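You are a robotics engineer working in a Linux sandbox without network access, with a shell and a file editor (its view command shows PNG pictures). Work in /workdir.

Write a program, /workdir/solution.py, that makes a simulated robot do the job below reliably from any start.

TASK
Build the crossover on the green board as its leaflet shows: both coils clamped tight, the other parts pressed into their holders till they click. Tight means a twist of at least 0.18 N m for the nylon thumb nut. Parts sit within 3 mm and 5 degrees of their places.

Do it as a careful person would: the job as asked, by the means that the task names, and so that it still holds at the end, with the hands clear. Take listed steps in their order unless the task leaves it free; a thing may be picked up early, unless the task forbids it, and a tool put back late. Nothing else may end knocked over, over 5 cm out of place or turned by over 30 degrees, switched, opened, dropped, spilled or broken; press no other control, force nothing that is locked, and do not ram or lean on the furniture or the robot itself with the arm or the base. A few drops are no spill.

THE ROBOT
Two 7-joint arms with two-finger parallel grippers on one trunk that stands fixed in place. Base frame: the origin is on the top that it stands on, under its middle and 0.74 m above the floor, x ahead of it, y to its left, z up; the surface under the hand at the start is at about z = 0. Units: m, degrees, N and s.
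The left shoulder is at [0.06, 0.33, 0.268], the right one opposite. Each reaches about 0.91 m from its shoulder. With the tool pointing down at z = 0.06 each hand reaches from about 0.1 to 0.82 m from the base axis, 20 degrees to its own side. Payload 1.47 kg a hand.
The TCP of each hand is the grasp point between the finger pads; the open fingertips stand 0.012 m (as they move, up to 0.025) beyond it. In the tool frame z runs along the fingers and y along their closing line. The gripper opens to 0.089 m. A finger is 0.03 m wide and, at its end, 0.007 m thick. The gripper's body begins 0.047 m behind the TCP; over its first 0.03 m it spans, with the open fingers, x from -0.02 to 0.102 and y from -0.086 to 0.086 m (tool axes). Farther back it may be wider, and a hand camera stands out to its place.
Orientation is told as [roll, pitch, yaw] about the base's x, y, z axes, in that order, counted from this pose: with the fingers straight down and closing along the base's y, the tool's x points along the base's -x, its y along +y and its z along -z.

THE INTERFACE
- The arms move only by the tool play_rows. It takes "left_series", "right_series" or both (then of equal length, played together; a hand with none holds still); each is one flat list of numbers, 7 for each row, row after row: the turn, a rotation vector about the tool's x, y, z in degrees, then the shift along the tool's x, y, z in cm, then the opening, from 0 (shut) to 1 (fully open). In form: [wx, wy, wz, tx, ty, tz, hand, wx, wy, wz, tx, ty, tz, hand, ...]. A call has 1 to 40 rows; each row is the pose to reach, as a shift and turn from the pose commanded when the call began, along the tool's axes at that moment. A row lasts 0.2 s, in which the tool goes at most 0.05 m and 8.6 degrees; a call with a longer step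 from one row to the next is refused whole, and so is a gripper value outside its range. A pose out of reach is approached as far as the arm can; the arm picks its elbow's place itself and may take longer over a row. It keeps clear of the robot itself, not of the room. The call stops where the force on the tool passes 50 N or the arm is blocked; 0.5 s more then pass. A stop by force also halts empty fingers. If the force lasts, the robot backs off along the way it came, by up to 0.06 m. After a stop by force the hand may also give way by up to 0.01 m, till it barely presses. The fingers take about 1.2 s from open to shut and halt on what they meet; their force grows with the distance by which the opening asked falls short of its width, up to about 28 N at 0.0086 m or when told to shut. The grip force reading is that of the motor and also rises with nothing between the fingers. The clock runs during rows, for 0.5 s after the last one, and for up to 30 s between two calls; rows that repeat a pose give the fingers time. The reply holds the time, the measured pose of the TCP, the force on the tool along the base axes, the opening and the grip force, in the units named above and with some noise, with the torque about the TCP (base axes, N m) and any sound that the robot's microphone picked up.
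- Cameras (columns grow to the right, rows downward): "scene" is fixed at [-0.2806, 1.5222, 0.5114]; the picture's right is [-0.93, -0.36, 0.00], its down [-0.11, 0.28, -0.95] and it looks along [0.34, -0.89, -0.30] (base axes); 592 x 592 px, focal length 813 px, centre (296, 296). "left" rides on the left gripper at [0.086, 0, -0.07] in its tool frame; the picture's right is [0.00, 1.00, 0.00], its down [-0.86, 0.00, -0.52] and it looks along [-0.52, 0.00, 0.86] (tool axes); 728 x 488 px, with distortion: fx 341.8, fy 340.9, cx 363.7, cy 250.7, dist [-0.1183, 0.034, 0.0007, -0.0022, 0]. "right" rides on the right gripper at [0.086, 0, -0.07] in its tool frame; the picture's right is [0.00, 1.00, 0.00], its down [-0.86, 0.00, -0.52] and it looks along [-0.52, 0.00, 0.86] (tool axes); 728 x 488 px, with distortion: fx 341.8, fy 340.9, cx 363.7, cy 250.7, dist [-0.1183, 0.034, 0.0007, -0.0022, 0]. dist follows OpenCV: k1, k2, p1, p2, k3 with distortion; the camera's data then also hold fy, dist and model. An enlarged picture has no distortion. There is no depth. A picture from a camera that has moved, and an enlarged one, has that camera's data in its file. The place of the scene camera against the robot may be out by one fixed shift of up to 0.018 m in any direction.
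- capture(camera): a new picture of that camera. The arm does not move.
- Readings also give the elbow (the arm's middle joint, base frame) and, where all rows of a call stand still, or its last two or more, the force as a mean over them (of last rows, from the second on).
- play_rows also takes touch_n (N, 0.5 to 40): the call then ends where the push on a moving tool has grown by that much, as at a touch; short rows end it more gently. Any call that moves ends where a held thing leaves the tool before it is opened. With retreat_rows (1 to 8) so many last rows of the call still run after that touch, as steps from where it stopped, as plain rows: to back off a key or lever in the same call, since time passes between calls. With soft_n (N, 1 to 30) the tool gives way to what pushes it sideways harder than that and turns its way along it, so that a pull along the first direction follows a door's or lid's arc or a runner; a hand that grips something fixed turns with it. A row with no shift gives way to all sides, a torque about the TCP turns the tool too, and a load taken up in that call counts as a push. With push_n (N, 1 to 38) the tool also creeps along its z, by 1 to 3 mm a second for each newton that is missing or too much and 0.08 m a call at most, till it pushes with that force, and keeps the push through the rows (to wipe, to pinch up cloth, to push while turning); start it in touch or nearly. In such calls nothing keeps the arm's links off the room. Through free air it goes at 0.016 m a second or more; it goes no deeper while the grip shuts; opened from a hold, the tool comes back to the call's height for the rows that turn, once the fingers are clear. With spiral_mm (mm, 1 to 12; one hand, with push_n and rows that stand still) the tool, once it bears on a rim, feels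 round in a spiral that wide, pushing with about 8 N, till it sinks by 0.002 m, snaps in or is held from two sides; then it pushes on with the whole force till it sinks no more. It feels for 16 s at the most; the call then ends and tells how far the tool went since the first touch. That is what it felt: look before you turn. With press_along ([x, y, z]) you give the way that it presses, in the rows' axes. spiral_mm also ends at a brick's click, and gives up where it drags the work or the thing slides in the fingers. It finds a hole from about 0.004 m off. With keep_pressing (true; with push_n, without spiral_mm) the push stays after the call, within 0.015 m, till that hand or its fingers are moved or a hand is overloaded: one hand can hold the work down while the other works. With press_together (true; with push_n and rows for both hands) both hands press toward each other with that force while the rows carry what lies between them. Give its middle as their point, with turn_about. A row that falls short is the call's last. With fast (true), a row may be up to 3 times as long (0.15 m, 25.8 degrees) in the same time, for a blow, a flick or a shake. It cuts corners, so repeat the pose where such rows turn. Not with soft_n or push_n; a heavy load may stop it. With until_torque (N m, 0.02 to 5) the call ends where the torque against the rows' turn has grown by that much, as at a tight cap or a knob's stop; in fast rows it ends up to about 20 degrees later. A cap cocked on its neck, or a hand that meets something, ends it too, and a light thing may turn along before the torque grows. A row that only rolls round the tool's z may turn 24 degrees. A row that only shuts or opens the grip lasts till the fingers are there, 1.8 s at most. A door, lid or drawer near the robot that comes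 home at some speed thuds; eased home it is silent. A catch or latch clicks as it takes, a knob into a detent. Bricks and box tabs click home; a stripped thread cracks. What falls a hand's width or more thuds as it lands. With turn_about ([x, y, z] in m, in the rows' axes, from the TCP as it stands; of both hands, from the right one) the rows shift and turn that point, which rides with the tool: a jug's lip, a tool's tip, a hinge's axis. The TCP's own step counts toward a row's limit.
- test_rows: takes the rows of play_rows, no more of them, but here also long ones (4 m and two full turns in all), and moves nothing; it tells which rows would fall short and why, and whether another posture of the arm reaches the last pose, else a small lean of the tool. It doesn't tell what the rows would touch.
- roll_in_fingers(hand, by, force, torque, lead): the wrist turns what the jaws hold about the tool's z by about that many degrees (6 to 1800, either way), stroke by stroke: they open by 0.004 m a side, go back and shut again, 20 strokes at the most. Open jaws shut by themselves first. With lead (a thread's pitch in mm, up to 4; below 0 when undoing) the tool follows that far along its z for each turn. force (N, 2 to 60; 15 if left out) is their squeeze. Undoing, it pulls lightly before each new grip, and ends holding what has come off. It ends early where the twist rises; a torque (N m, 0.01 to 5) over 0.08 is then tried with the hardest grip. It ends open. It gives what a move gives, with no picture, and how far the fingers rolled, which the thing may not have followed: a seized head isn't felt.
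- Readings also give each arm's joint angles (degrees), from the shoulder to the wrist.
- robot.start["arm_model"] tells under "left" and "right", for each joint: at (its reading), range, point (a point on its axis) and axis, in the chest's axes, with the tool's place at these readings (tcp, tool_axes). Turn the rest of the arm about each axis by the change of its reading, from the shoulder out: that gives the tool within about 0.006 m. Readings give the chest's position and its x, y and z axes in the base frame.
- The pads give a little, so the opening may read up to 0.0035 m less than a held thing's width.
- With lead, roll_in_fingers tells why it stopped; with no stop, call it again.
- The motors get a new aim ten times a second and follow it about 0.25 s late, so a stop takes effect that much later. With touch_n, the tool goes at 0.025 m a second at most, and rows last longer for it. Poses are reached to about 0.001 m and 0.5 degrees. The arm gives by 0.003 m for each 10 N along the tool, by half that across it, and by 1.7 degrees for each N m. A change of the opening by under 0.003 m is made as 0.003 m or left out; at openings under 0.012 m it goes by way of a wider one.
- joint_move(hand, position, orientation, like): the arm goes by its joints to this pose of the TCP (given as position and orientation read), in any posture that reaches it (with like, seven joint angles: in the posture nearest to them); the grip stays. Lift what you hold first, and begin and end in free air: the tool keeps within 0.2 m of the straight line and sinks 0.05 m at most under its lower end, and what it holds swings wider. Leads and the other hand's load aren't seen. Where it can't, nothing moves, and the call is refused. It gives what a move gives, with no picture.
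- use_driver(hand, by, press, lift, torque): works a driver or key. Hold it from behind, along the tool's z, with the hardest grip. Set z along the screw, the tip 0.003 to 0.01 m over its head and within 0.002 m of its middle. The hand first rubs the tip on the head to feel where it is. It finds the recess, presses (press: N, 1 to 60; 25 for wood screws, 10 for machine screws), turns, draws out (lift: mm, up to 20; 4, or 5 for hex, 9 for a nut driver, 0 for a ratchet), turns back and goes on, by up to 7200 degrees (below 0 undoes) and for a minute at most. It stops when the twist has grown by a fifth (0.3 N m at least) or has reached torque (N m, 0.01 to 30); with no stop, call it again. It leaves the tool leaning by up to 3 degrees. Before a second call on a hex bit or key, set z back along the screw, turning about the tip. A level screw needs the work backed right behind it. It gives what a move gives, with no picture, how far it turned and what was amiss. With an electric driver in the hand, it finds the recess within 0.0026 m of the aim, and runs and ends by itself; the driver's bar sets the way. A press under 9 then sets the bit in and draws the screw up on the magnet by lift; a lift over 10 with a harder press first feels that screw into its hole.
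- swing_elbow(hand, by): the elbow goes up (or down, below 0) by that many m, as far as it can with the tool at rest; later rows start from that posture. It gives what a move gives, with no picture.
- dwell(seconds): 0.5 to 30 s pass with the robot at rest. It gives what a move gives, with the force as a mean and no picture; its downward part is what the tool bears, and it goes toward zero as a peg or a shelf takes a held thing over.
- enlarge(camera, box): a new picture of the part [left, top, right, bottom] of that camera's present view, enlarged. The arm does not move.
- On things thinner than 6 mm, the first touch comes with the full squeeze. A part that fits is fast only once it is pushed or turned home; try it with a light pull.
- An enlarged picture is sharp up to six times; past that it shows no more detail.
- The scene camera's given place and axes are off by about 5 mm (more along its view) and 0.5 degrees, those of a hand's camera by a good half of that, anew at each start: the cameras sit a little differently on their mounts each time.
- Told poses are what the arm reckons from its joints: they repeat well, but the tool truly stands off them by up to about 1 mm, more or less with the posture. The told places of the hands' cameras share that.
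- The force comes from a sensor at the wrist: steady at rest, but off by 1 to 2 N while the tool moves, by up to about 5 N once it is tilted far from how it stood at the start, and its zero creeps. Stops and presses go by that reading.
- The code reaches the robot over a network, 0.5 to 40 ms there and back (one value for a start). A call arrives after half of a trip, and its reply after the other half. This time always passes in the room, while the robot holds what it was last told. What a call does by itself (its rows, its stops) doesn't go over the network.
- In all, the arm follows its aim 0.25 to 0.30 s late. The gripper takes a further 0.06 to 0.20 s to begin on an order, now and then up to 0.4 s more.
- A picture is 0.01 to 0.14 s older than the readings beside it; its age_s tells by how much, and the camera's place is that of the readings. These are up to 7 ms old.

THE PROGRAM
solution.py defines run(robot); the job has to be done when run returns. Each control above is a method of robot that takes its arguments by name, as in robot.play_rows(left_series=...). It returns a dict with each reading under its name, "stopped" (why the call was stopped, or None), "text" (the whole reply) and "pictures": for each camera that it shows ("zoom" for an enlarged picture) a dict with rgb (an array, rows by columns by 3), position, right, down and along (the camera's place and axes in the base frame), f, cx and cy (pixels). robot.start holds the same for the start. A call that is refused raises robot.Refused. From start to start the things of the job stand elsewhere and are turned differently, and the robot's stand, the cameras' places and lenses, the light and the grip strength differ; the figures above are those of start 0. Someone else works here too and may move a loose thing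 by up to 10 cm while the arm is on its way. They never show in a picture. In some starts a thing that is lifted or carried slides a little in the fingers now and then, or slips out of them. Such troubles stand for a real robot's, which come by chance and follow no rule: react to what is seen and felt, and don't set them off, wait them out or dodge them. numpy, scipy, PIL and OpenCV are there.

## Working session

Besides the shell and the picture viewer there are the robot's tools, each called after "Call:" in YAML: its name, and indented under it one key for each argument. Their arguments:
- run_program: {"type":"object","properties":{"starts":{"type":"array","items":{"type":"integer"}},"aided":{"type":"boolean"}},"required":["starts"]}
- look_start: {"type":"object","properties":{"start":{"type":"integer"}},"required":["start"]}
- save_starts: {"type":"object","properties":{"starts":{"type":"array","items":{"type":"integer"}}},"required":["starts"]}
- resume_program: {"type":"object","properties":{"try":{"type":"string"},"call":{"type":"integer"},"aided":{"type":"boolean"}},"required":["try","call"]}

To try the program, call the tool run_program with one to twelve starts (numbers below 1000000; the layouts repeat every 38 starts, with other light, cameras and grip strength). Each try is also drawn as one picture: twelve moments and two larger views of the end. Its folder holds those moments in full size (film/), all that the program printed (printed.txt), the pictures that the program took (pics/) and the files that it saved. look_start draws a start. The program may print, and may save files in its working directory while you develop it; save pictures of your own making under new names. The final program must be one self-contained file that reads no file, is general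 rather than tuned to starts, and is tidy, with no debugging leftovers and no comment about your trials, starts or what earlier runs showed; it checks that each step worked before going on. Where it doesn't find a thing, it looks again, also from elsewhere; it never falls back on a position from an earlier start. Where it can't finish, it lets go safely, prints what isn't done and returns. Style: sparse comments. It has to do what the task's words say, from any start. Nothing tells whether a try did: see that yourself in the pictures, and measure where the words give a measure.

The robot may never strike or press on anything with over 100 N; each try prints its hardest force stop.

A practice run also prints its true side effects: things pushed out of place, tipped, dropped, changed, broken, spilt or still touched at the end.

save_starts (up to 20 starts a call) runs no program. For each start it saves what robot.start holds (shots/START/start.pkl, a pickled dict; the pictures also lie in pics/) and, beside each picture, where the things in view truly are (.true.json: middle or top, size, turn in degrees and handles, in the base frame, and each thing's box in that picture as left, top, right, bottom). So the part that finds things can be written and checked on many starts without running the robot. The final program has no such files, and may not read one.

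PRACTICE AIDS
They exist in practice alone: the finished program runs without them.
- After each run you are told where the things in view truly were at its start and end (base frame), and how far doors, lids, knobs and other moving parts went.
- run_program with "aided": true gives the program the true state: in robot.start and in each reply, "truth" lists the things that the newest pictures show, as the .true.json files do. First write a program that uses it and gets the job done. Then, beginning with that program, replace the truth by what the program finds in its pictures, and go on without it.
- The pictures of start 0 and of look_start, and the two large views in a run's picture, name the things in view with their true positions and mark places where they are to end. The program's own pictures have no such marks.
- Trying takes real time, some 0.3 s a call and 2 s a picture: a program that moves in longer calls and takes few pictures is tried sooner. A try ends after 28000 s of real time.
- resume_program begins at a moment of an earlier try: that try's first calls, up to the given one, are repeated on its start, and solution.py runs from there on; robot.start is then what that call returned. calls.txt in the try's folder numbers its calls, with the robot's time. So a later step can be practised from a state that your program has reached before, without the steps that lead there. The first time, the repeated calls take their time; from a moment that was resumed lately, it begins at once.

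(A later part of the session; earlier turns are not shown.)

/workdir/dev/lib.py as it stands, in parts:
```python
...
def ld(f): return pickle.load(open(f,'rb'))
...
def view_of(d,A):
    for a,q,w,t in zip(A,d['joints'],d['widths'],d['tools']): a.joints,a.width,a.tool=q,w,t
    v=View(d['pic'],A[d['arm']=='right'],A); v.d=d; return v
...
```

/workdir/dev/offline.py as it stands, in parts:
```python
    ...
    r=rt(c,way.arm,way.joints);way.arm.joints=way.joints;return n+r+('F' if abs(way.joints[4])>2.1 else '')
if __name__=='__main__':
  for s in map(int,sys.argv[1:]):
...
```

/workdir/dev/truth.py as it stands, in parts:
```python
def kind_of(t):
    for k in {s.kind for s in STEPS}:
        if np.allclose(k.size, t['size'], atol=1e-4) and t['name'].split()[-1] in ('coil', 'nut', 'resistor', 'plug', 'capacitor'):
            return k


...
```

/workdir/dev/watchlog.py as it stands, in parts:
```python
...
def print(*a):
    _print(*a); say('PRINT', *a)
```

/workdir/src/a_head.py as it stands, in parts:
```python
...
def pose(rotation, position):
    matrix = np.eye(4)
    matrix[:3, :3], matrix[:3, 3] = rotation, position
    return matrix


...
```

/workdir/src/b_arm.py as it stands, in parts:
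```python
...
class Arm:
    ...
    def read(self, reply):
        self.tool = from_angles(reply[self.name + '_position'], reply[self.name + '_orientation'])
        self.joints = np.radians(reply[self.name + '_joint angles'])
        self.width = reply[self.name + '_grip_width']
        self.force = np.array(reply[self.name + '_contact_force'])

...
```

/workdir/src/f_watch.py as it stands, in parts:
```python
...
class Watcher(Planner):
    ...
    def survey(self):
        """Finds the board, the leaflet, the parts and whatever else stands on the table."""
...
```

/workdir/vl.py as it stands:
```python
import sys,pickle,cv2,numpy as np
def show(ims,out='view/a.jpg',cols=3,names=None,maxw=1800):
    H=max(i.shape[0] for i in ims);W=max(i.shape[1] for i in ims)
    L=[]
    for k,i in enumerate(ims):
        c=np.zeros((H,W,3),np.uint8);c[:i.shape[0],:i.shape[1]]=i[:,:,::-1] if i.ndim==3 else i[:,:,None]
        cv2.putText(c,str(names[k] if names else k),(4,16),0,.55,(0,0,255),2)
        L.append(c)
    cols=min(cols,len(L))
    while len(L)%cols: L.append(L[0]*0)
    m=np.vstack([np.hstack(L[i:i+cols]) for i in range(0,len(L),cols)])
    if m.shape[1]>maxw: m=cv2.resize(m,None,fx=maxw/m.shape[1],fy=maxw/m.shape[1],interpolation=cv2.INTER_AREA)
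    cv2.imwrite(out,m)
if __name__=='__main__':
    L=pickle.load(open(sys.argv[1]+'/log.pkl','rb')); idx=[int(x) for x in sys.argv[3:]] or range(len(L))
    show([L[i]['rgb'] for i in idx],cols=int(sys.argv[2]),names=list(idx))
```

Call:
run_program:
  starts: [15,16,17,18,19,20,21,22,23,24,25,26]
  aided: true

```text
start 15: the program did not end by itself; ended at 47 s after 32 calls; force stops 0; side effects: none; picture: runs/026_start15/film.png
truly, at the start (base frame, m): large coil middle [0.333, 0.378, 0.014], turned -90.0 degrees; small coil middle [0.446, -0.215, 0.01], turned -84.0 degrees; nylon thumb nut middle [0.442, -0.125, 0.008], turned 92.0 degrees; nylon thumb nut middle [0.209, 0.161, 0.008], turned -58.0 degrees; ceramic resistor middle [0.399, 0.267, 0.007], turned -144.0 degrees; ceramic resistor middle [0.359, -0.274, 0.006], turned 124.0 degrees; terminal plug middle [0.416, -0.329, 0.007], turned 11.0 degrees; terminal plug middle [0.263, 0.3, 0.007], turned -148.0 degrees; film capacitor middle [0.105, -0.003, 0.011], turned -71.0 degrees; film capacitor middle [0.158, -0.064, 0.008], turned 6.0 degrees; round capacitor middle [0.498, -0.283, 0.015], turned -161.0 degrees; round capacitor middle [0.43, 0.348, 0.011], turned -48.0 degrees; crossover leaflet middle [0.599, -0.013, 0.133], turned -86.0 degrees; crossover board middle [0.3, -0.03, 0.035], turned -90.0 degrees; felt pad middle [0.385, -0.44, 0.01], turned 90.0 degrees; window brace middle [0.291, -0.485, 0.047], turned -90.0 degrees
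truly, at the end (base frame, m): large coil middle [0.333, 0.378, 0.014], turned -90.0 degrees; small coil middle [0.446, -0.215, 0.01], turned -84.0 degrees; nylon thumb nut middle [0.442, -0.125, 0.008], turned 92.0 degrees; nylon thumb nut middle [0.209, 0.161, 0.008], turned -58.0 degrees; ceramic resistor middle [0.399, 0.267, 0.007], turned -144.0 degrees; ceramic resistor middle [0.359, -0.274, 0.006], turned 124.0 degrees; terminal plug middle [0.416, -0.329, 0.007], turned 11.0 degrees; terminal plug middle [0.263, 0.3, 0.007], turned -148.0 degrees; film capacitor middle [0.105, -0.003, 0.011], turned -71.0 degrees; film capacitor middle [0.158, -0.064, 0.008], turned 6.0 degrees; round capacitor middle [0.498, -0.283, 0.015], turned -161.0 degrees; round capacitor middle [0.43, 0.348, 0.011], turned -48.0 degrees; window brace middle [0.291, -0.485, 0.047], turned -90.0 degrees; window brace middle [0.239, -0.485, 0.047], turned -90.0 degrees; brace rack middle [0.265, -0.485, 0.014], turned -90.0 degrees; felt pad middle [0.385, -0.44, 0.01], turned 90.0 degrees

start 16: the program did not end by itself; ended at 44 s after 32 calls; force stops 0; side effects: none; picture: runs/026_start16/film.png
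truly, at the start (base frame, m): large coil middle [0.551, 0.377, 0.014], turned -61.0 degrees; small coil middle [0.413, -0.236, 0.01], turned 116.0 degrees; nylon thumb nut middle [0.115, -0.037, 0.008], turned -76.0 degrees; nylon thumb nut middle [0.341, 0.22, 0.008], turned 130.0 degrees; ceramic resistor middle [0.205, 0.346, 0.007], turned 133.0 degrees; ceramic resistor middle [0.1, -0.108, 0.006], turned -145.0 degrees; terminal plug middle [0.418, 0.009, 0.007], turned -58.0 degrees; terminal plug middle [0.174, 0.018, 0.007], turned -6.0 degrees; film capacitor middle [0.223, -0.221, 0.011], turned 106.0 degrees; film capacitor middle [0.093, 0.156, 0.008], turned 62.0 degrees; round capacitor middle [0.53, -0.199, 0.015], turned 110.0 degrees; round capacitor middle [0.242, 0.184, 0.011], turned 54.0 degrees; crossover leaflet middle [0.585, 0.084, 0.133], turned -84.0 degrees; crossover board middle [0.3, 0.02, 0.035], turned -90.0 degrees; driver cover middle [0.29, 0.775, 0.022], turned -90.0 degrees
truly, at the end (base frame, m): large coil middle [0.551, 0.377, 0.014], turned -61.0 degrees; small coil middle [0.413, -0.236, 0.01], turned 116.0 degrees; nylon thumb nut middle [0.115, -0.037, 0.008], turned -76.0 degrees; nylon thumb nut middle [0.341, 0.22, 0.008], turned 130.0 degrees; ceramic resistor middle [0.205, 0.346, 0.007], turned 133.0 degrees; ceramic resistor middle [0.1, -0.108, 0.006], turned -145.0 degrees; terminal plug middle [0.418, 0.009, 0.007], turned -58.0 degrees; terminal plug middle [0.174, 0.018, 0.007], turned -6.0 degrees; film capacitor middle [0.223, -0.221, 0.011], turned 106.0 degrees; film capacitor middle [0.093, 0.156, 0.008], turned 62.0 degrees; round capacitor middle [0.53, -0.199, 0.015], turned 110.0 degrees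; round capacitor middle [0.242, 0.184, 0.011], turned 54.0 degrees; window brace middle [0.291, -0.435, 0.047], turned -90.0 degrees; window brace middle [0.239, -0.435, 0.047], turned -90.0 degrees; brace rack middle [0.265, -0.435, 0.014], turned -90.0 degrees; felt pad middle [0.38, -0.485, 0.01], turned 90.0 degrees

start 17: the simulator could not run this start; take another

start 18: the program ran to its end; ended at 1179 s after 428 calls; force stops 0; side effects: none; picture: runs/026_start18/film.png
truly, at the start (base frame, m): large coil middle [0.398, 0.128, 0.014], turned -168.0 degrees; small coil middle [0.29, -0.39, 0.01], turned -105.0 degrees; nylon thumb nut middle [0.46, 0.01, 0.008], turned 15.0 degrees; nylon thumb nut middle [0.009, 0.117, 0.008], turned 15.0 degrees; ceramic resistor middle [0.299, 0.104, 0.007], turned 29.0 degrees; ceramic resistor middle [0.098, -0.123, 0.006], turned 98.0 degrees; terminal plug middle [0.137, -0.034, 0.007], turned -61.0 degrees; terminal plug middle [0.304, 0.283, 0.007], turned -156.0 degrees; film capacitor middle [0.129, -0.256, 0.011], turned 90.0 degrees; film capacitor middle [0.251, 0.223, 0.008], turned -133.0 degrees; round capacitor middle [0.348, -0.264, 0.015], turned -88.0 degrees; round capacitor middle [0.341, 0.206, 0.011], turned 16.0 degrees; crossover board middle [0.3, -0.08, 0.035], turned -90.0 degrees; crossover leaflet middle [0.614, -0.101, 0.133], turned -87.0 degrees
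truly, at the end (base frame, m): large coil middle [0.335, 0.0, 0.035], turned 163.0 degrees; small coil middle [0.342, -0.167, 0.031], turned -81.0 degrees; nylon thumb nut middle [0.335, 0.0, 0.057], turned 3.0 degrees; nylon thumb nut middle [0.342, -0.168, 0.049], turned -46.0 degrees; ceramic resistor middle [0.292, -0.088, 0.031], turned 90.0 degrees; ceramic resistor middle [0.248, -0.087, 0.03], turned 90.0 degrees; terminal plug middle [0.236, 0.009, 0.032], turned 90.0 degrees; terminal plug middle [0.244, -0.167, 0.032], turned 90.0 degrees; film capacitor middle [0.274, -0.002, 0.037], turned 90.0 degrees; film capacitor middle [0.288, -0.166, 0.034], turned 90.0 degrees; round capacitor middle [0.346, -0.068, 0.044], turned 70.0 degrees; round capacitor middle [0.346, -0.116, 0.039], turned 33.0 degrees; window brace middle [0.239, -0.535, 0.047], turned -90.0 degrees; window brace middle [0.291, -0.535, 0.047], turned -90.0 degrees; brace rack middle [0.265, -0.535, 0.014], turned -90.0 degrees; felt pad middle [0.38, -0.585, 0.01], turned 90.0 degrees
R1: the white resistor has slid in the fingers
C2: the black capacitor is the other way round

start 19: the program did not end by itself; ended at 46 s after 32 calls; force stops 0; side effects: none; picture: runs/026_start19/film.png
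truly, at the start (base frame, m): large coil middle [0.356, 0.259, 0.014], turned -137.0 degrees; small coil middle [0.344, -0.125, 0.01], turned -21.0 degrees; nylon thumb nut middle [0.052, -0.182, 0.008], turned -50.0 degrees; nylon thumb nut middle [0.283, 0.45, 0.008], turned 38.0 degrees; ceramic resistor middle [0.522, 0.336, 0.007], turned 4.0 degrees; ceramic resistor middle [0.433, -0.094, 0.006], turned 71.0 degrees; terminal plug middle [0.158, -0.178, 0.007], turned 40.0 degrees; terminal plug middle [0.374, 0.354, 0.007], turned 70.0 degrees; film capacitor middle [0.123, 0.047, 0.011], turned -21.0 degrees; film capacitor middle [0.441, 0.299, 0.008], turned 124.0 degrees; round capacitor middle [0.435, 0.06, 0.015], turned -72.0 degrees; round capacitor middle [0.201, 0.232, 0.011], turned -96.0 degrees; crossover leaflet middle [0.604, 0.037, 0.133], turned -96.0 degrees; crossover board middle [0.3, 0.07, 0.035], turned -90.0 degrees
truly, at the end (base frame, m): large coil middle [0.356, 0.259, 0.014], turned -137.0 degrees; small coil middle [0.344, -0.125, 0.01], turned -21.0 degrees; nylon thumb nut middle [0.052, -0.182, 0.008], turned -50.0 degrees; nylon thumb nut middle [0.283, 0.45, 0.008], turned 38.0 degrees; ceramic resistor middle [0.522, 0.336, 0.007], turned 4.0 degrees; ceramic resistor middle [0.433, -0.094, 0.006], turned 71.0 degrees; terminal plug middle [0.158, -0.178, 0.007], turned 40.0 degrees; terminal plug middle [0.374, 0.354, 0.007], turned 70.0 degrees; film capacitor middle [0.123, 0.047, 0.011], turned -21.0 degrees; film capacitor middle [0.441, 0.299, 0.008], turned 124.0 degrees; round capacitor middle [0.435, 0.06, 0.015], turned -72.0 degrees; round capacitor middle [0.201, 0.232, 0.011], turned -96.0 degrees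; window brace middle [0.291, -0.385, 0.047], turned -90.0 degrees; window brace middle [0.239, -0.385, 0.047], turned -90.0 degrees; brace rack middle [0.265, -0.385, 0.014], turned -90.0 degrees; felt pad middle [0.38, -0.435, 0.01], turned 90.0 degrees

start 20: the simulator could not run this start; take another

start 21: the program ran to its end; ended at 1166 s after 425 calls; force stops 0; side effects: none; picture: runs/026_start21/film.png
truly, at the start (base frame, m): large coil middle [0.286, 0.148, 0.014], turned 15.0 degrees; small coil middle [0.442, -0.091, 0.01], turned 1.0 degrees; nylon thumb nut middle [0.094, -0.196, 0.008], turned 17.0 degrees; nylon thumb nut middle [0.375, 0.305, 0.008], turned 176.0 degrees; ceramic resistor middle [0.319, 0.231, 0.007], turned -176.0 degrees; ceramic resistor middle [0.28, -0.251, 0.006], turned 78.0 degrees; terminal plug middle [0.169, -0.132, 0.007], turned 83.0 degrees; terminal plug middle [0.466, 0.111, 0.007], turned 161.0 degrees; film capacitor middle [0.156, 0.233, 0.008], turned 106.0 degrees; round capacitor middle [0.382, -0.256, 0.015], turned 30.0 degrees; round capacitor middle [0.134, -0.055, 0.011], turned 81.0 degrees; crossover leaflet middle [0.601, 0.031, 0.133], turned -91.0 degrees; crossover board middle [0.3, -0.08, 0.035], turned -90.0 degrees; driver cover middle [0.29, 0.675, 0.022], turned -90.0 degrees
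truly, at the end (base frame, m): large coil middle [0.335, 0.001, 0.035], turned 19.0 degrees; small coil middle [0.341, -0.168, 0.031], turned -28.0 degrees; nylon thumb nut middle [0.342, -0.168, 0.049], turned 116.0 degrees; nylon thumb nut middle [0.335, 0.0, 0.057], turned 118.0 degrees; ceramic resistor middle [0.292, -0.088, 0.031], turned 90.0 degrees; ceramic resistor middle [0.248, -0.088, 0.03], turned 90.0 degrees; terminal plug middle [0.244, -0.168, 0.032], turned 90.0 degrees; terminal plug middle [0.236, 0.008, 0.032], turned 90.0 degrees; film capacitor middle [0.274, -0.002, 0.037], turned -90.0 degrees; film capacitor middle [0.288, -0.166, 0.034], turned 90.0 degrees; round capacitor middle [0.346, -0.068, 0.044], turned 20.0 degrees; round capacitor middle [0.346, -0.116, 0.039], turned -44.0 degrees; window brace middle [0.239, -0.535, 0.047], turned -90.0 degrees; window brace middle [0.291, -0.535, 0.047], turned -90.0 degrees; brace rack middle [0.265, -0.535, 0.014], turned -90.0 degrees; driver cover middle [0.29, 0.675, 0.022], turned -90.0 degrees
C3: the red capacitor slipped out of the left hand

start 22: the program did not end by itself; ended at 48 s after 32 calls; force stops 0; side effects: none; picture: runs/026_start22/film.png
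truly, at the start (base frame, m): large coil middle [0.322, 0.024, 0.014], turned -49.0 degrees; small coil middle [0.377, -0.362, 0.01], turned 104.0 degrees; nylon thumb nut middle [0.196, -0.347, 0.008], turned 21.0 degrees; nylon thumb nut middle [0.201, 0.134, 0.008], turned 67.0 degrees; ceramic resistor middle [0.333, 0.214, 0.007], turned 129.0 degrees; ceramic resistor middle [0.273, -0.473, 0.006], turned 86.0 degrees; terminal plug middle [0.466, -0.193, 0.007], turned -66.0 degrees; terminal plug middle [0.185, 0.047, 0.007], turned -117.0 degrees; film capacitor middle [0.446, -0.287, 0.011], turned 5.0 degrees; film capacitor middle [0.444, 0.113, 0.008], turned -66.0 degrees; round capacitor middle [0.378, -0.446, 0.015], turned 35.0 degrees; round capacitor middle [0.12, 0.026, 0.011], turned -123.0 degrees; crossover board middle [0.3, -0.18, 0.035], turned -90.0 degrees; crossover leaflet middle [0.617, -0.164, 0.133], turned -89.0 degrees
truly, at the end (base frame, m): large coil middle [0.322, 0.024, 0.014], turned -49.0 degrees; small coil middle [0.377, -0.362, 0.01], turned 104.0 degrees; nylon thumb nut middle [0.196, -0.347, 0.008], turned 21.0 degrees; nylon thumb nut middle [0.201, 0.134, 0.008], turned 67.0 degrees; ceramic resistor middle [0.333, 0.214, 0.007], turned 129.0 degrees; ceramic resistor middle [0.273, -0.473, 0.006], turned 86.0 degrees; terminal plug middle [0.466, -0.193, 0.007], turned -66.0 degrees; terminal plug middle [0.185, 0.047, 0.007], turned -117.0 degrees; film capacitor middle [0.446, -0.287, 0.011], turned 5.0 degrees; film capacitor middle [0.444, 0.113, 0.008], turned -66.0 degrees; round capacitor middle [0.378, -0.446, 0.015], turned 35.0 degrees; round capacitor middle [0.12, 0.026, 0.011], turned -123.0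 degrees; window brace middle [0.291, -0.635, 0.047], turned -90.0 degrees; window brace middle [0.239, -0.635, 0.047], turned -90.0 degrees; felt pad middle [0.385, -0.59, 0.01], turned 90.0 degrees; driver cover middle [0.29, 0.575, 0.022], turned -90.0 degrees

start 23: the program ran to its end; ended at 1183 s after 444 calls; force stops 0; side effects: none; picture: runs/026_start23/film.png
truly, at the start (base frame, m): large coil middle [0.223, 0.055, 0.014], turned -179.0 degrees; small coil middle [0.429, -0.42, 0.01], turned -131.0 degrees; nylon thumb nut middle [0.235, 0.251, 0.008], turned 47.0 degrees; ceramic resistor middle [0.384, 0.116, 0.007], turned -164.0 degrees; ceramic resistor middle [0.43, -0.278, 0.006], turned 128.0 degrees; terminal plug middle [0.341, -0.345, 0.007], turned -89.0 degrees; terminal plug middle [0.288, 0.106, 0.007], turned -110.0 degrees; film capacitor middle [0.254, -0.337, 0.011], turned -82.0 degrees; film capacitor middle [0.24, 0.145, 0.008], turned -179.0 degrees; round capacitor middle [0.334, -0.466, 0.015], turned 156.0 degrees; round capacitor middle [0.496, 0.056, 0.011], turned 173.0 degrees; crossover board middle [0.3, -0.13, 0.035], turned -90.0 degrees; crossover leaflet middle [0.598, -0.207, 0.133], turned -93.0 degrees
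truly, at the end (base frame, m): large coil middle [0.335, -0.05, 0.035], turned 161.0 degrees; small coil middle [0.342, -0.217, 0.031], turned -67.0 degrees; nylon thumb nut middle [0.342, -0.218, 0.049], turned 36.0 degrees; nylon thumb nut middle [0.335, -0.05, 0.057], turned -13.0 degrees; ceramic resistor middle [0.292, -0.138, 0.031], turned 90.0 degrees; ceramic resistor middle [0.248, -0.138, 0.03], turned 90.0 degrees; terminal plug middle [0.244, -0.218, 0.032], turned 90.0 degrees; terminal plug middle [0.236, -0.042, 0.032], turned 90.0 degrees; film capacitor middle [0.274, -0.052, 0.037], turned 90.0 degrees; film capacitor middle [0.288, -0.216, 0.034], turned 90.0 degrees; round capacitor middle [0.346, -0.118, 0.044], turned -19.0 degrees; round capacitor middle [0.346, -0.166, 0.039], turned -19.0 degrees; window brace middle [0.239, -0.585, 0.047], turned -90.0 degrees; window brace middle [0.291, -0.585, 0.047], turned -90.0 degrees; brace rack middle [0.265, -0.585, 0.014], turned -90.0 degrees; felt pad middle [0.385, -0.54, 0.01], turned 90.0 degrees
L2: the fingers did not close on the thumb nut
C4: the yellow capacitor slipped out of the left hand

start 24: the simulator could not run this start; take another

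start 25: the program ran to its end; ended at 1097 s after 380 calls; force stops 0; side effects: none; picture: runs/026_start25/film.png
truly, at the start (base frame, m): large coil middle [0.329, 0.133, 0.014], turned 81.0 degrees; small coil middle [0.364, -0.433, 0.01], turned -86.0 degrees; nylon thumb nut middle [0.199, -0.308, 0.008], turned -48.0 degrees; nylon thumb nut middle [0.307, 0.258, 0.008], turned -81.0 degrees; ceramic resistor middle [0.221, 0.093, 0.007], turned 179.0 degrees; ceramic resistor middle [0.334, -0.35, 0.006], turned -83.0 degrees; terminal plug middle [0.167, -0.162, 0.007], turned -114.0 degrees; terminal plug middle [0.408, 0.282, 0.007], turned -146.0 degrees; film capacitor middle [0.213, -0.374, 0.011], turned -114.0 degrees; film capacitor middle [0.265, -0.301, 0.008], turned 74.0 degrees; round capacitor middle [0.492, -0.374, 0.015], turned 82.0 degrees; round capacitor middle [0.445, 0.056, 0.011], turned 27.0 degrees; crossover leaflet middle [0.615, -0.09, 0.133], turned -86.0 degrees; crossover board middle [0.3, -0.13, 0.035], turned -90.0 degrees; felt pad middle [0.385, -0.54, 0.01], turned 90.0 degrees; felt pad middle [0.465, -0.595, 0.01], turned 90.0 degrees
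truly, at the end (base frame, m): large coil middle [0.334, -0.05, 0.035], turned 38.0 degrees; small coil middle [0.341, -0.217, 0.031], turned -50.0 degrees; nylon thumb nut middle [0.342, -0.218, 0.049], turned 65.0 degrees; nylon thumb nut middle [0.335, -0.05, 0.057], turned 170.0 degrees; ceramic resistor middle [0.292, -0.137, 0.031], turned 90.0 degrees; ceramic resistor middle [0.248, -0.137, 0.03], turned 90.0 degrees; terminal plug middle [0.244, -0.217, 0.032], turned 90.0 degrees; terminal plug middle [0.236, -0.041, 0.032], turned 90.0 degrees; film capacitor middle [0.274, -0.051, 0.037], turned 90.0 degrees; film capacitor middle [0.288, -0.215, 0.034], turned 90.0 degrees; round capacitor middle [0.346, -0.118, 0.044], turned -20.0 degrees; round capacitor middle [0.346, -0.166, 0.039], turned -22.0 degrees; window brace middle [0.239, -0.585, 0.047], turned -90.0 degrees; window brace middle [0.291, -0.585, 0.047], turned -90.0 degrees; brace rack middle [0.265, -0.585, 0.014], turned -90.0 degrees; felt pad middle [0.385, -0.54, 0.01], turned 90.0 degrees

start 26: the simulator could not run this start; take another
```

```bash
cd /workdir; ls runs/ | tail -14; for s in 15 16 19 22; do echo == $s; ls runs/026_start$s | head -20; cat runs/026_start$s/printed.txt | tail -5; tail -3 runs/026_start$s/log.txt; done; free -m; cat /tmp/off.txt | cut -c1-220; dmesg 2>/dev/null | tail -5; cat /sys/fs/cgroup/memory.events /sys/fs/cgroup/memory.max /sys/fs/cgroup/memory.peak 2>/dev/null
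```

```text
025_start13
025_start14
026_start15
026_start16
026_start17
026_start18
026_start19
026_start20
026_start21
026_start22
026_start23
026_start24
026_start25
026_start26
== 15
calls.txt
data
film
film.png
log.txt
pics
printed.txt
solution.py
start.pkl
   pic 12 survey
  47.2 joint r  [ 280.2 -450.   359.9] F [0.1 0.  0.2] w89.0 g0 [-29, -44, 0, 132, 0, 92, -119] 
   pic 13 survey
== 16
calls.txt
data
film
film.png
log.txt
pics
printed.txt
solution.py
start.pkl
   pic 12 survey
  43.6 joint r  [ 281.2 -449.8  360. ] F [ 0.6  0.1 -0.7] w88.8 g0 [-29, -44, 0, 131, 0, 92, -119] 
   pic 13 survey
== 19
calls.txt
data
film
film.png
log.txt
pics
printed.txt
solution.py
start.pkl
   pic 12 survey
  45.5 joint r  [ 280.7 -449.4  360.4] F [-0.3  0.3  0.1] w88.8 g0 [-29, -44, 0, 132, 0, 92, -119] 
   pic 13 survey
== 22
calls.txt
data
film
film.png
log.txt
pics
printed.txt
solution.py
start.pkl
   pic 12 survey
  48.4 joint r  [ 280.1 -450.1  359.7] F [-0.1  0.3  0.3] w88.8 g0 [-29, -44, 0, 131, 0, 92, -119] 
   pic 13 survey
               total        used        free      shared  buff/cache   available
Mem:            3984         358        3242          13         610        3626
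Swap:              0           0           0
0 32s L1:ls L2:ls L1:ls L2:ls R1:l~0+rxs## R2:rxs#F IN:r+xs##F OUT:l+x+s C3:l+~0++rxs##F C4:r+xs## C1:l~15+lxs C2:l~0+lxs
1 29s L1:ls+ L2:ls L1:ls L2:l~15ls R1:lxs R2:l+x+s IN:lxs OUT:r~28lx+s C3:l+x+s C4:rxs C1:l~15+lx+s C2:lFxs
2 55s L1:lFs L2:rs L1:rs L2:rs R1:l+xs R2:l+x+s IN:lxs OUT:r~28l+xs C3:rx+s C4:r~28rx+s C1:r~15rx+s C2:r+x+s
3 15s L1:l+s L2:rs L1:rs L2:r~28rs R1:rx+s R2:rF~0l+xs IN:rxs OUT:r~0l+xsF C3:r~15rxs C4:lxs C1:rx+s C2:lxs
4 20s L1:ls L2:ls L1:ls L2:r+~0rs R1:l~15r+x+s R2:r~15rx+s IN:rx+s OUT:l~15lx+s C3:rFxs C4:l~15+r+x+s C1:l~0r+x+s C2:r+x+s
5 16s L1:l+s L2:rs L1:rs L2:l+~15ls R1:r+x+s R2:r+Fx+s IN:r~0rx+s OUT:l~0lxs C3:rx+s C4:lxs C1:r~0rx+s C2:lxs
6 13s L1:ls+ L2:rFs L1:ls L2:rFs R1:rx+s R2:rx+s IN:rx+s OUT:l~15rx+s C3:l~15+rx+s C4:rxs C1:r~0rx+s C2:l+~28rx+s
7 12s L1:rs L2:r~15rs L1:rs L2:rs R1:l+x+s R2:rx+s IN:rx+s OUT:lxsF C3:l+~0lxs C4:l+xs C1:rx+s C2:lxs
8 13s L1:l+s L2:rFs L1:rFs L2:l~15ls R1:r+x+s R2:rx+s IN:r~0rx+s OUT:r~0l+xs C3:rxs C4:lx+s C1:rx+s C2:lxs
9 11s L1:ls L2:ls L1:l+s L2:lFs R1:l~0r+xxx+s R2:r+xxxsF IN:l~0+r+xxx+s OUT:r~15rxxx+sF C3:l~0r+xxx+s C4:lxs C1:rxxxs C2:l~0rxxx+s
10 13s L1:lFs L2:ls L1:ls L2:r~15rs R1:lxs R2:rx+s IN:lx+s OUT:r+F~15+lx+s C3:lx+s C4:lx+s C1:r~15lx+s C2:l~15lx+s
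11 25s L1:l~15ls L2:r+Fs+ L1:rs L2:rs R1:l+~15lxs R2:r+~28++lxs IN:rxs OUT:l~15lxsF C3:r+~45++lxs C4:lxs C1:rxs C2:l+~15+lxs
12 8s L1:lFs L2:rFs+ L1:rs L2:rs R1:l+xs R2:l+x+s IN:lxs OUT:r~0lxs C3:rFx+s C4:rFx+s C1:rx+s C2:rx+s
13 16s L1:l+s L2:rs L1:rs L2:rs R1:rx+s R2:r~15rx+s IN:rx+s OUT:r~0l+xs C3:r~28l+xs C4:rx+s C1:l~0lxs C2:l~0lxs
14 15s L1:l+s L2:ls L1:rs L2:l+~0+ls R1:l~0lxs R2:rx+s IN:rx+s OUT:r~15lxs C3:r~28l+xs C4:l~15lxs C1:l~0lxs C2:l+xs
15 11s L1:ls L2:ls L1:ls L2:ls R1:lxs R2:l+x+s IN:rx+s OUT:rx+s C3:l~15lx+s C4:rxs C1:rx+s C2:l+x+s
16 19s L1:ls+ L2:ls L1:ls L2:l~15ls R1:l~28lx+s R2:lx+s IN:l~0rx+s OUT:l~0rx+s C3:r~15rxs C4:r+~15+rxs C1:lx+s C2:l~0lx+s
17 16s L1:ls L2:ls L1:r~15+ls L2:l+~15ls R1:rx+s R2:r~28rx+s IN:lxs OUT:r~0+rx+s C3:rxs C4:l+~0lxs C1:rxs C2:lxs
18 10s L1:ls+ L2:rs L1:rs L2:r+s R1:rx+s R2:rxs IN:rxs OUT:rx+s C3:r~28rx+s C4:rx+s C1:rx+s C2:rx+s
19 14s L1:ls+ L2:ls L1:ls L2:r+Fs+ R1:lx+s R2:lx+s IN:lx+s OUT:r+~15rxs C3:r~15rxs C4:lx+s C1:r~0rxs C2:l~15rxs
20 12s L1:ls+ L2:ls L1:ls L2:ls R1:lx+s R2:r~0l+x+s IN:lx+s OUT:r+~28+lx+s C3:lx+s C4:missing C1:l+x+s C2:lx+s
21 13s L1:ls L2:ls L1:ls L2:rFs R1:lxs R2:l~0lxs IN:lxs OUT:lx+s C3:missing C4:l~28lxs C1:r~0lxs C2:r~0lxs
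22 11s L1:rs L2:rs L1:rs L2:rFs R1:l+xs R2:rxs IN:rx+s OUT:l~0lxsF C3:rx+s C4:r+x+s C1:rx+s C2:l~15lxs
23 13s L1:rs+ L2:rs L1:l+~15ls L2:missing R1:rx+s R2:r~0+rx+s IN:rx+s OUT:lxs C3:lx+s C4:lxs C1:r~0l+xs C2:l+xs
24 16s L1:ls L2:l~15ls L1:ls L2:ls R1:l+Fx++s R2:lx+s IN:r~0rxsF OUT:lx+s C3:l~0lx+s C4:l~15+lxs C1:lFxs C2:l~15lx+s
25 13s L1:l+s L2:rs L1:rs L2:rFs R1:lxs R2:rxs IN:r+x+s OUT:r~15lxs C3:r~15rx+s C4:l+~0rx+s C1:rx+s C2:rx+s
26 19s L1:l~15ls L2:rs L1:rs L2:r~15rs R1:l~0lxs R2:rFxs IN:rFx+s OUT:l~0lxs C3:r~0l+xs C4:l+xs C1:r~15+l+xs C2:l+xs
27 19s L1:l+s L2:r~28+rs L1:rs L2:r~15rs R1:l~0r+x+s R2:r~0rx+s IN:rx+s OUT:r~0+l+xs C3:rxs C4:lxs C1:rx+s C2:rx+s
28 no board
29 17s L1:ls L2:ls L1:ls L2:l~0ls R1:l~28rx+s R2:r~15rx+s IN:rxs OUT:rx+s C3:r~0rx+s C4:l~0rx+s C1:rFxs C2:rx+s
30 19s L1:l+s L2:rs L1:rs L2:missing R1:l+~28lxs R2:r~0+l+xsF IN:l+~0r+x+s OUT:l~0lxsF C3:r+~45+rx+s C4:lxsF C1:rx+s C2:l~0rxs
31 no board
32 18s L1:ls L2:rs L1:rs L2:l~0ls R1:l~15lxs R2:r~15lxs IN:rx+s OUT:rF~0rx+s C3:r~15rx+s C4:r+x+s C1:rx+s C2:lx+s
33 13s L1:rs+ L2:rFs L1:lFs L2:r~15ls R1:rx+s R2:rx+s IN:rxs OUT:rx+s C3:r~0rx+s C4:rx+s C1:r~15rx+s C2:rx+s
34 14s L1:rs+ L2:rs L1:rs L2:l~15ls R1:r+x+s R2:rFxs IN:rx+s OUT:l~0r+x+s C3:missing C4:l~0rx+s C1:rxs C2:lxs
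35 12s L1:ls+ L2:ls L1:ls L2:ls R1:l~15+r+xxs### R2:l~0r+xx+s IN:r+xx+sF OUT:l~0lxs C3:lxs+ C4:lxs C1:rxs C2:lxs
36 10s L1:rs+ L2:rFs+ L1:rs L2:rs R1:rxs R2:r~0+l+xs IN:r~0rxs OUT:missing C3:missing C4:lxs C1:r~15+rxs C2:lxs
37 no board
```

```bash
cd /workdir && for s in 17 20 24 26; do echo == $s; ls runs/026_start$s; tail -2 runs/026_start$s/log.txt;  tail -2 runs/026_start$s/calls.txt; done; for s in 18 21 23 25; do echo == $s; grep -E "PRINT|BIGERR|MOVED|SLID|SEARCH|FOUND|END|LOST" runs/026_start$s/log.txt | cut -c1-200; done; cat dev/lib.py
```

```text
== 17
data
log.txt
pics
printed.txt
solution.py
start.pkl
  76.3 joint l  [454.6 296.2 307.9] F [ 0.1 -0.2 -0.4] w88.7 g0 [6, -16, -2, 121, 0, 75, 45] 
  79.1 joint l  [239.9 540.1 400.3] F [ 0.   0.1 -0.3] w88.7 g0 [-50, -36, 0, 121, 0, 96, -60] 
== 20
data
log.txt
pics
printed.txt
solution.py
start.pkl
  73.1 joint r  [302.2  69.6 181.2] F [ 0.  -0.2  0.5] w88.7 g0 [58, 2, 1, 122, 0, 56, -31] 
   pic 16 board
== 24
data
log.txt
pics
printed.txt
solution.py
start.pkl
  75.9 joint r  [296.1 169.6 181.3] F [0.1 0.4 0. ] w88.9 g0 [63, 18, 2, 101, -1, 61, 155] 
   pic 14 board
== 26
data
log.txt
pics
printed.txt
solution.py
start.pkl
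   pic 13 survey
  64.0 joint r  [ 239.9 -541.1  399.4] F [0.6 0.5 0.1] w88.8 g0 [-50, -36, 0, 121, 0, 96, -60] 
== 18
   inhand white resistor err [ 1.4  1.3 -3.1] dz3 dy3 tilt 0/3 BIGERR board [0.9 1.4]
PRINT R1: the white resistor has slid in the fingers
   inhand white resistor err [ 1.4  1.3 -3.2] dz3 dy3 tilt 0/3 BIGERR board [0. 0.]
PRINT C2: the black capacitor is the other way round
END cpu 112
== 21
PRINT C3: the red capacitor slipped out of the left hand
   SEARCH red capacitor [308.7 165.   79. ]
   accept red capacitor merit 0.70 sure 0 err [-1.  -0.3  0. ] dz180 dy179 tilt 180/0 MOVED 67
   FOUND [318.  186.7  16. ] err [-1.  -0.3  0. ] dz180 dy179 tilt 180/0 {'name': 'film capacitor', 'centre': [0.319, 0.187, 0.016], 'size': [0.042, 0.022, 0.032], 'yaw': -158.0, 'tilt': 0, 'foot_top_
   held q0.65 slid [ 0.2 -0.2  3.6] rot [0. 0. 0.] SLID
END cpu 114
== 23
PRINT L2: the fingers did not close on the thumb nut
   accept thumb nut merit 0.69 sure inf err [1.3 0.  0. ] dz0 dy0 tilt 0/0 MOVED 64
   held q0.59 slid [-3.5 -0.3  0.2] rot [0. 0. 0.] SLID
   held q0.63 slid [ 3.2 -0.   1.9] rot [0. 0. 0.] SLID
   held q0.54 slid [-2.9 -0.5  2. ] rot [0. 0. 0.] SLID
PRINT C4: the yellow capacitor slipped out of the left hand
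   SEARCH yellow capacitor [222.6 152.   87.4]
   accept yellow capacitor merit 0.98 sure 12 err [ 0.4 -0.2  0. ] dz1 dy0 tilt 90/90 MOVED 129
   FOUND [253.4  55.8   8. ] err [ 0.4 -0.2  0. ] dz1 dy0 tilt 90/90 {'name': 'film capacitor', 'centre': [0.253, 0.056, 0.008], 'size': [0.032, 0.016, 0.026], 'yaw': 145.0, 'tilt': 90, 'foot_top_z': 
END cpu 112
== 25
END cpu 108
# offline access to the program's sources
import os;os.environ['OMP_NUM_THREADS']='1';os.environ['OPENBLAS_NUM_THREADS']='1'
import sys,pickle,time,json,types,glob
sys.path.insert(0,'/workdir')
for _f in ('src/a_head.py','src/b_arm.py','src/c_vision.py','src/d_motion.py','src/e_plan.py','src/f_watch.py','dev/truth.py'):
    if os.path.exists('/workdir/'+_f): exec(compile(open('/workdir/'+_f).read(),'/workdir/'+_f,'exec'))
from vl import show
np.set_printoptions(precision=3,suppress=True,linewidth=170)
def ld(f): return pickle.load(open(f,'rb'))
def proj(p,T,P):
    q=placed(inverse(T),P); x=q[...,0]/q[...,2]; y=q[...,1]/q[...,2]
    if 'dist' in p:
        k1,k2,p1,p2,k3=p['dist']; r=x*x+y*y; s=1+r*(k1+r*(k2+r*k3))
        x,y=x*s+2*p1*x*y+p2*(r+2*x*x),y*s+p1*(r+2*y*y)+2*p2*x*y
    return np.stack([p['f']*x+p['cx'],p.get('fy',p['f'])*y+p['cy']],-1),q[...,2]
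def wire(S):
    h=S.half
    if S.round:
        a=np.linspace(0,2*np.pi,25);L=[np.c_[h[0]*np.cos(a),h[0]*np.sin(a),a*0+z] for z in(-h[2],h[2])]
        L+=[np.linspace((h[0]*c,h[0]*s,-h[2]),(h[0]*c,h[0]*s,h[2]),12) for c,s in((1,0),(0,1),(-1,0),(0,-1))]
    else:
        L=[]
        for ax in range(3):
            for s,t in product((1,-1),(1,-1)):
                a=np.roll([1,s,t],ax)*h;b=np.roll([-1,s,t],ax)*h;L.append(np.linspace(a,b,10))
    return [placed(S.pose,l) for l in L]
def draw(im,p,T,lines,col=(255,0,0)):
    for l in lines:
        uv,z=proj(p,T,l);ok=(z>.03)&(abs(uv-364).max(1)<700)
        for a,b,o in zip(uv,uv[1:],ok&np.roll(ok,-1)):
            if o: cv2.line(im,tuple((a*16).astype(int)),tuple((b*16).astype(int)),col,1,cv2.LINE_AA,4)
def ortho(p,T,c,half,z,res):
    xs=c[0]+np.arange(half[0],-half[0],-res); ys=c[1]+np.arange(half[1],-half[1],-res)
    A,B=np.meshgrid(xs,ys,indexing='ij'); uv,d=proj(p,T,np.stack([A,B,A*0+z],-1)); uv[d<.02]=-9
    return cv2.remap(p['rgb'],*uv.astype(np.float32).transpose(2,0,1),cv2.INTER_LINEAR)
INDEX=ld('/workdir/dev/index.pkl')
STARTS=sorted({i[0].split('/')[3] for i in INDEX},key=lambda s:int(s.split('start')[1]))
def files(run,*tags,arm=None,kind=None): return [i[0] for i in INDEX if f'/{run}/' in i[0] and i[1] in tags and arm in(None,i[3]) and kind in(None,i[2])]
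def arms_of(run):
    st=ld(f'/workdir/runs/{run}/start.pkl'); A=[Arm(n,st) for n in('left','right')]
    f=f'/workdir/runs/{run}/calib.pkl'
    if os.path.exists(f):
        for a,c in zip(A,ld(f)): a.__dict__.update(c)
    return A
def view_of(d,A):
    for a,q,w,t in zip(A,d['joints'],d['widths'],d['tools']): a.joints,a.width,a.tool=q,w,t
    v=View(d['pic'],A[d['arm']=='right'],A); v.d=d; return v
def seen_of(run): return json.load(open(f'/workdir/runs/{run}/seen.json'))
def true_board(run): return shift((*[t for t in seen_of(run) if t['name']=='crossover board'][0]['centre'][:2],BOARD_TOP))
def rgb(v): return np.clip(np.exp(v.tones)-12,0,255).astype(np.uint8)
def paint(im,v,edges,col=(255,0,0),k=1):
    for a,b in (v.project(edges)*k+(k-1)/2).clip(-3000,3000): cv2.line(im,tuple((a*16).astype(int)),tuple((b*16).astype(int)),col,1,cv2.LINE_AA,4)
    return im
KINDS={s.kind.name:s.kind for s in STEPS}tail: cannot open 'runs/026_start17/calls.txt' for reading: No such file or directory
tail: cannot open 'runs/026_start20/calls.txt' for reading: No such file or directory
tail: cannot open 'runs/026_start24/calls.txt' for reading: No such file or directory
tail: cannot open 'runs/026_start26/calls.txt' for reading: No such file or directory
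```

```bash
cd /workdir
cat > dev/replay.py <<'EOF'
# replays the survey's computing on recorded pictures
exec(open('/workdir/dev/lib.py').read())
import resource
def rss(): return resource.getrusage(resource.RUSAGE_SELF).ru_maxrss//1024
def tagged(run,*tags): return [f for f in sorted(glob.glob(f'/workdir/runs/{run}/data/*.pkl')) if f[:-4].split('_')[-1] in tags]
class Replay(Watcher):
    def move(self,*a,**k): pass
    def look_round(self,swing=0): return [self.mk(f) for f in tagged(self.run,'survey')] if not swing else []
    def mk(self,f):
        v=view_of(ld(f),self.arms); self.truth+=v.d['truth'] or []; del v.d; return v
    def look_at_board(self,arm,yaw):
        if yaw!=90: return []
        return [v for v in map(self.mk,tagged(self.run,'board')) if v.arm is arm]
def replay(run):
    w=Replay(types.SimpleNamespace(start=ld(f'/workdir/runs/{run}/start.pkl'))); w.run=run; w.truth=[]; w.survey(); return w
if __name__=='__main__':
    print('base',rss())
    for run in sys.argv[1:]:
        t0=time.process_time(); w=replay(run); out=[]
        for t in w.things:
            T=min([x for x in w.truth if kind_of(x) is t.kind],key=lambda x:np.linalg.norm(t.pose[:3,3]-x['centre']),default=None)
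            out.append('LOST' if t.lost else '%.1f/%.0f'%(1000*np.linalg.norm(t.pose[:3,3]-T['centre']),t.surety) if T else '?')
        print(run,'cpu %.0f rss %d'%(time.process_time()-t0,rss()),w.board[:2,3]*1000,' '.join(out),flush=True)
EOF
python3 dev/replay.py 026_start18 026_start21
```

```text
base 83
026_start18 cpu 31 rss 690 [300.623 -78.99 ] 0.9/inf 0.1/inf 0.6/inf 0.1/inf 0.5/31 0.3/14 1.2/11 0.4/5 0.1/20 0.7/14 0.5/0 0.5/2
026_start21 cpu 31 rss 690 [299.77  -80.236] 0.2/inf 0.4/inf 0.4/inf 0.6/inf 0.7/36 1.0/21 0.6/7 0.5/6 1.2/20 0.7/13 0.9/5 0.9/10
```

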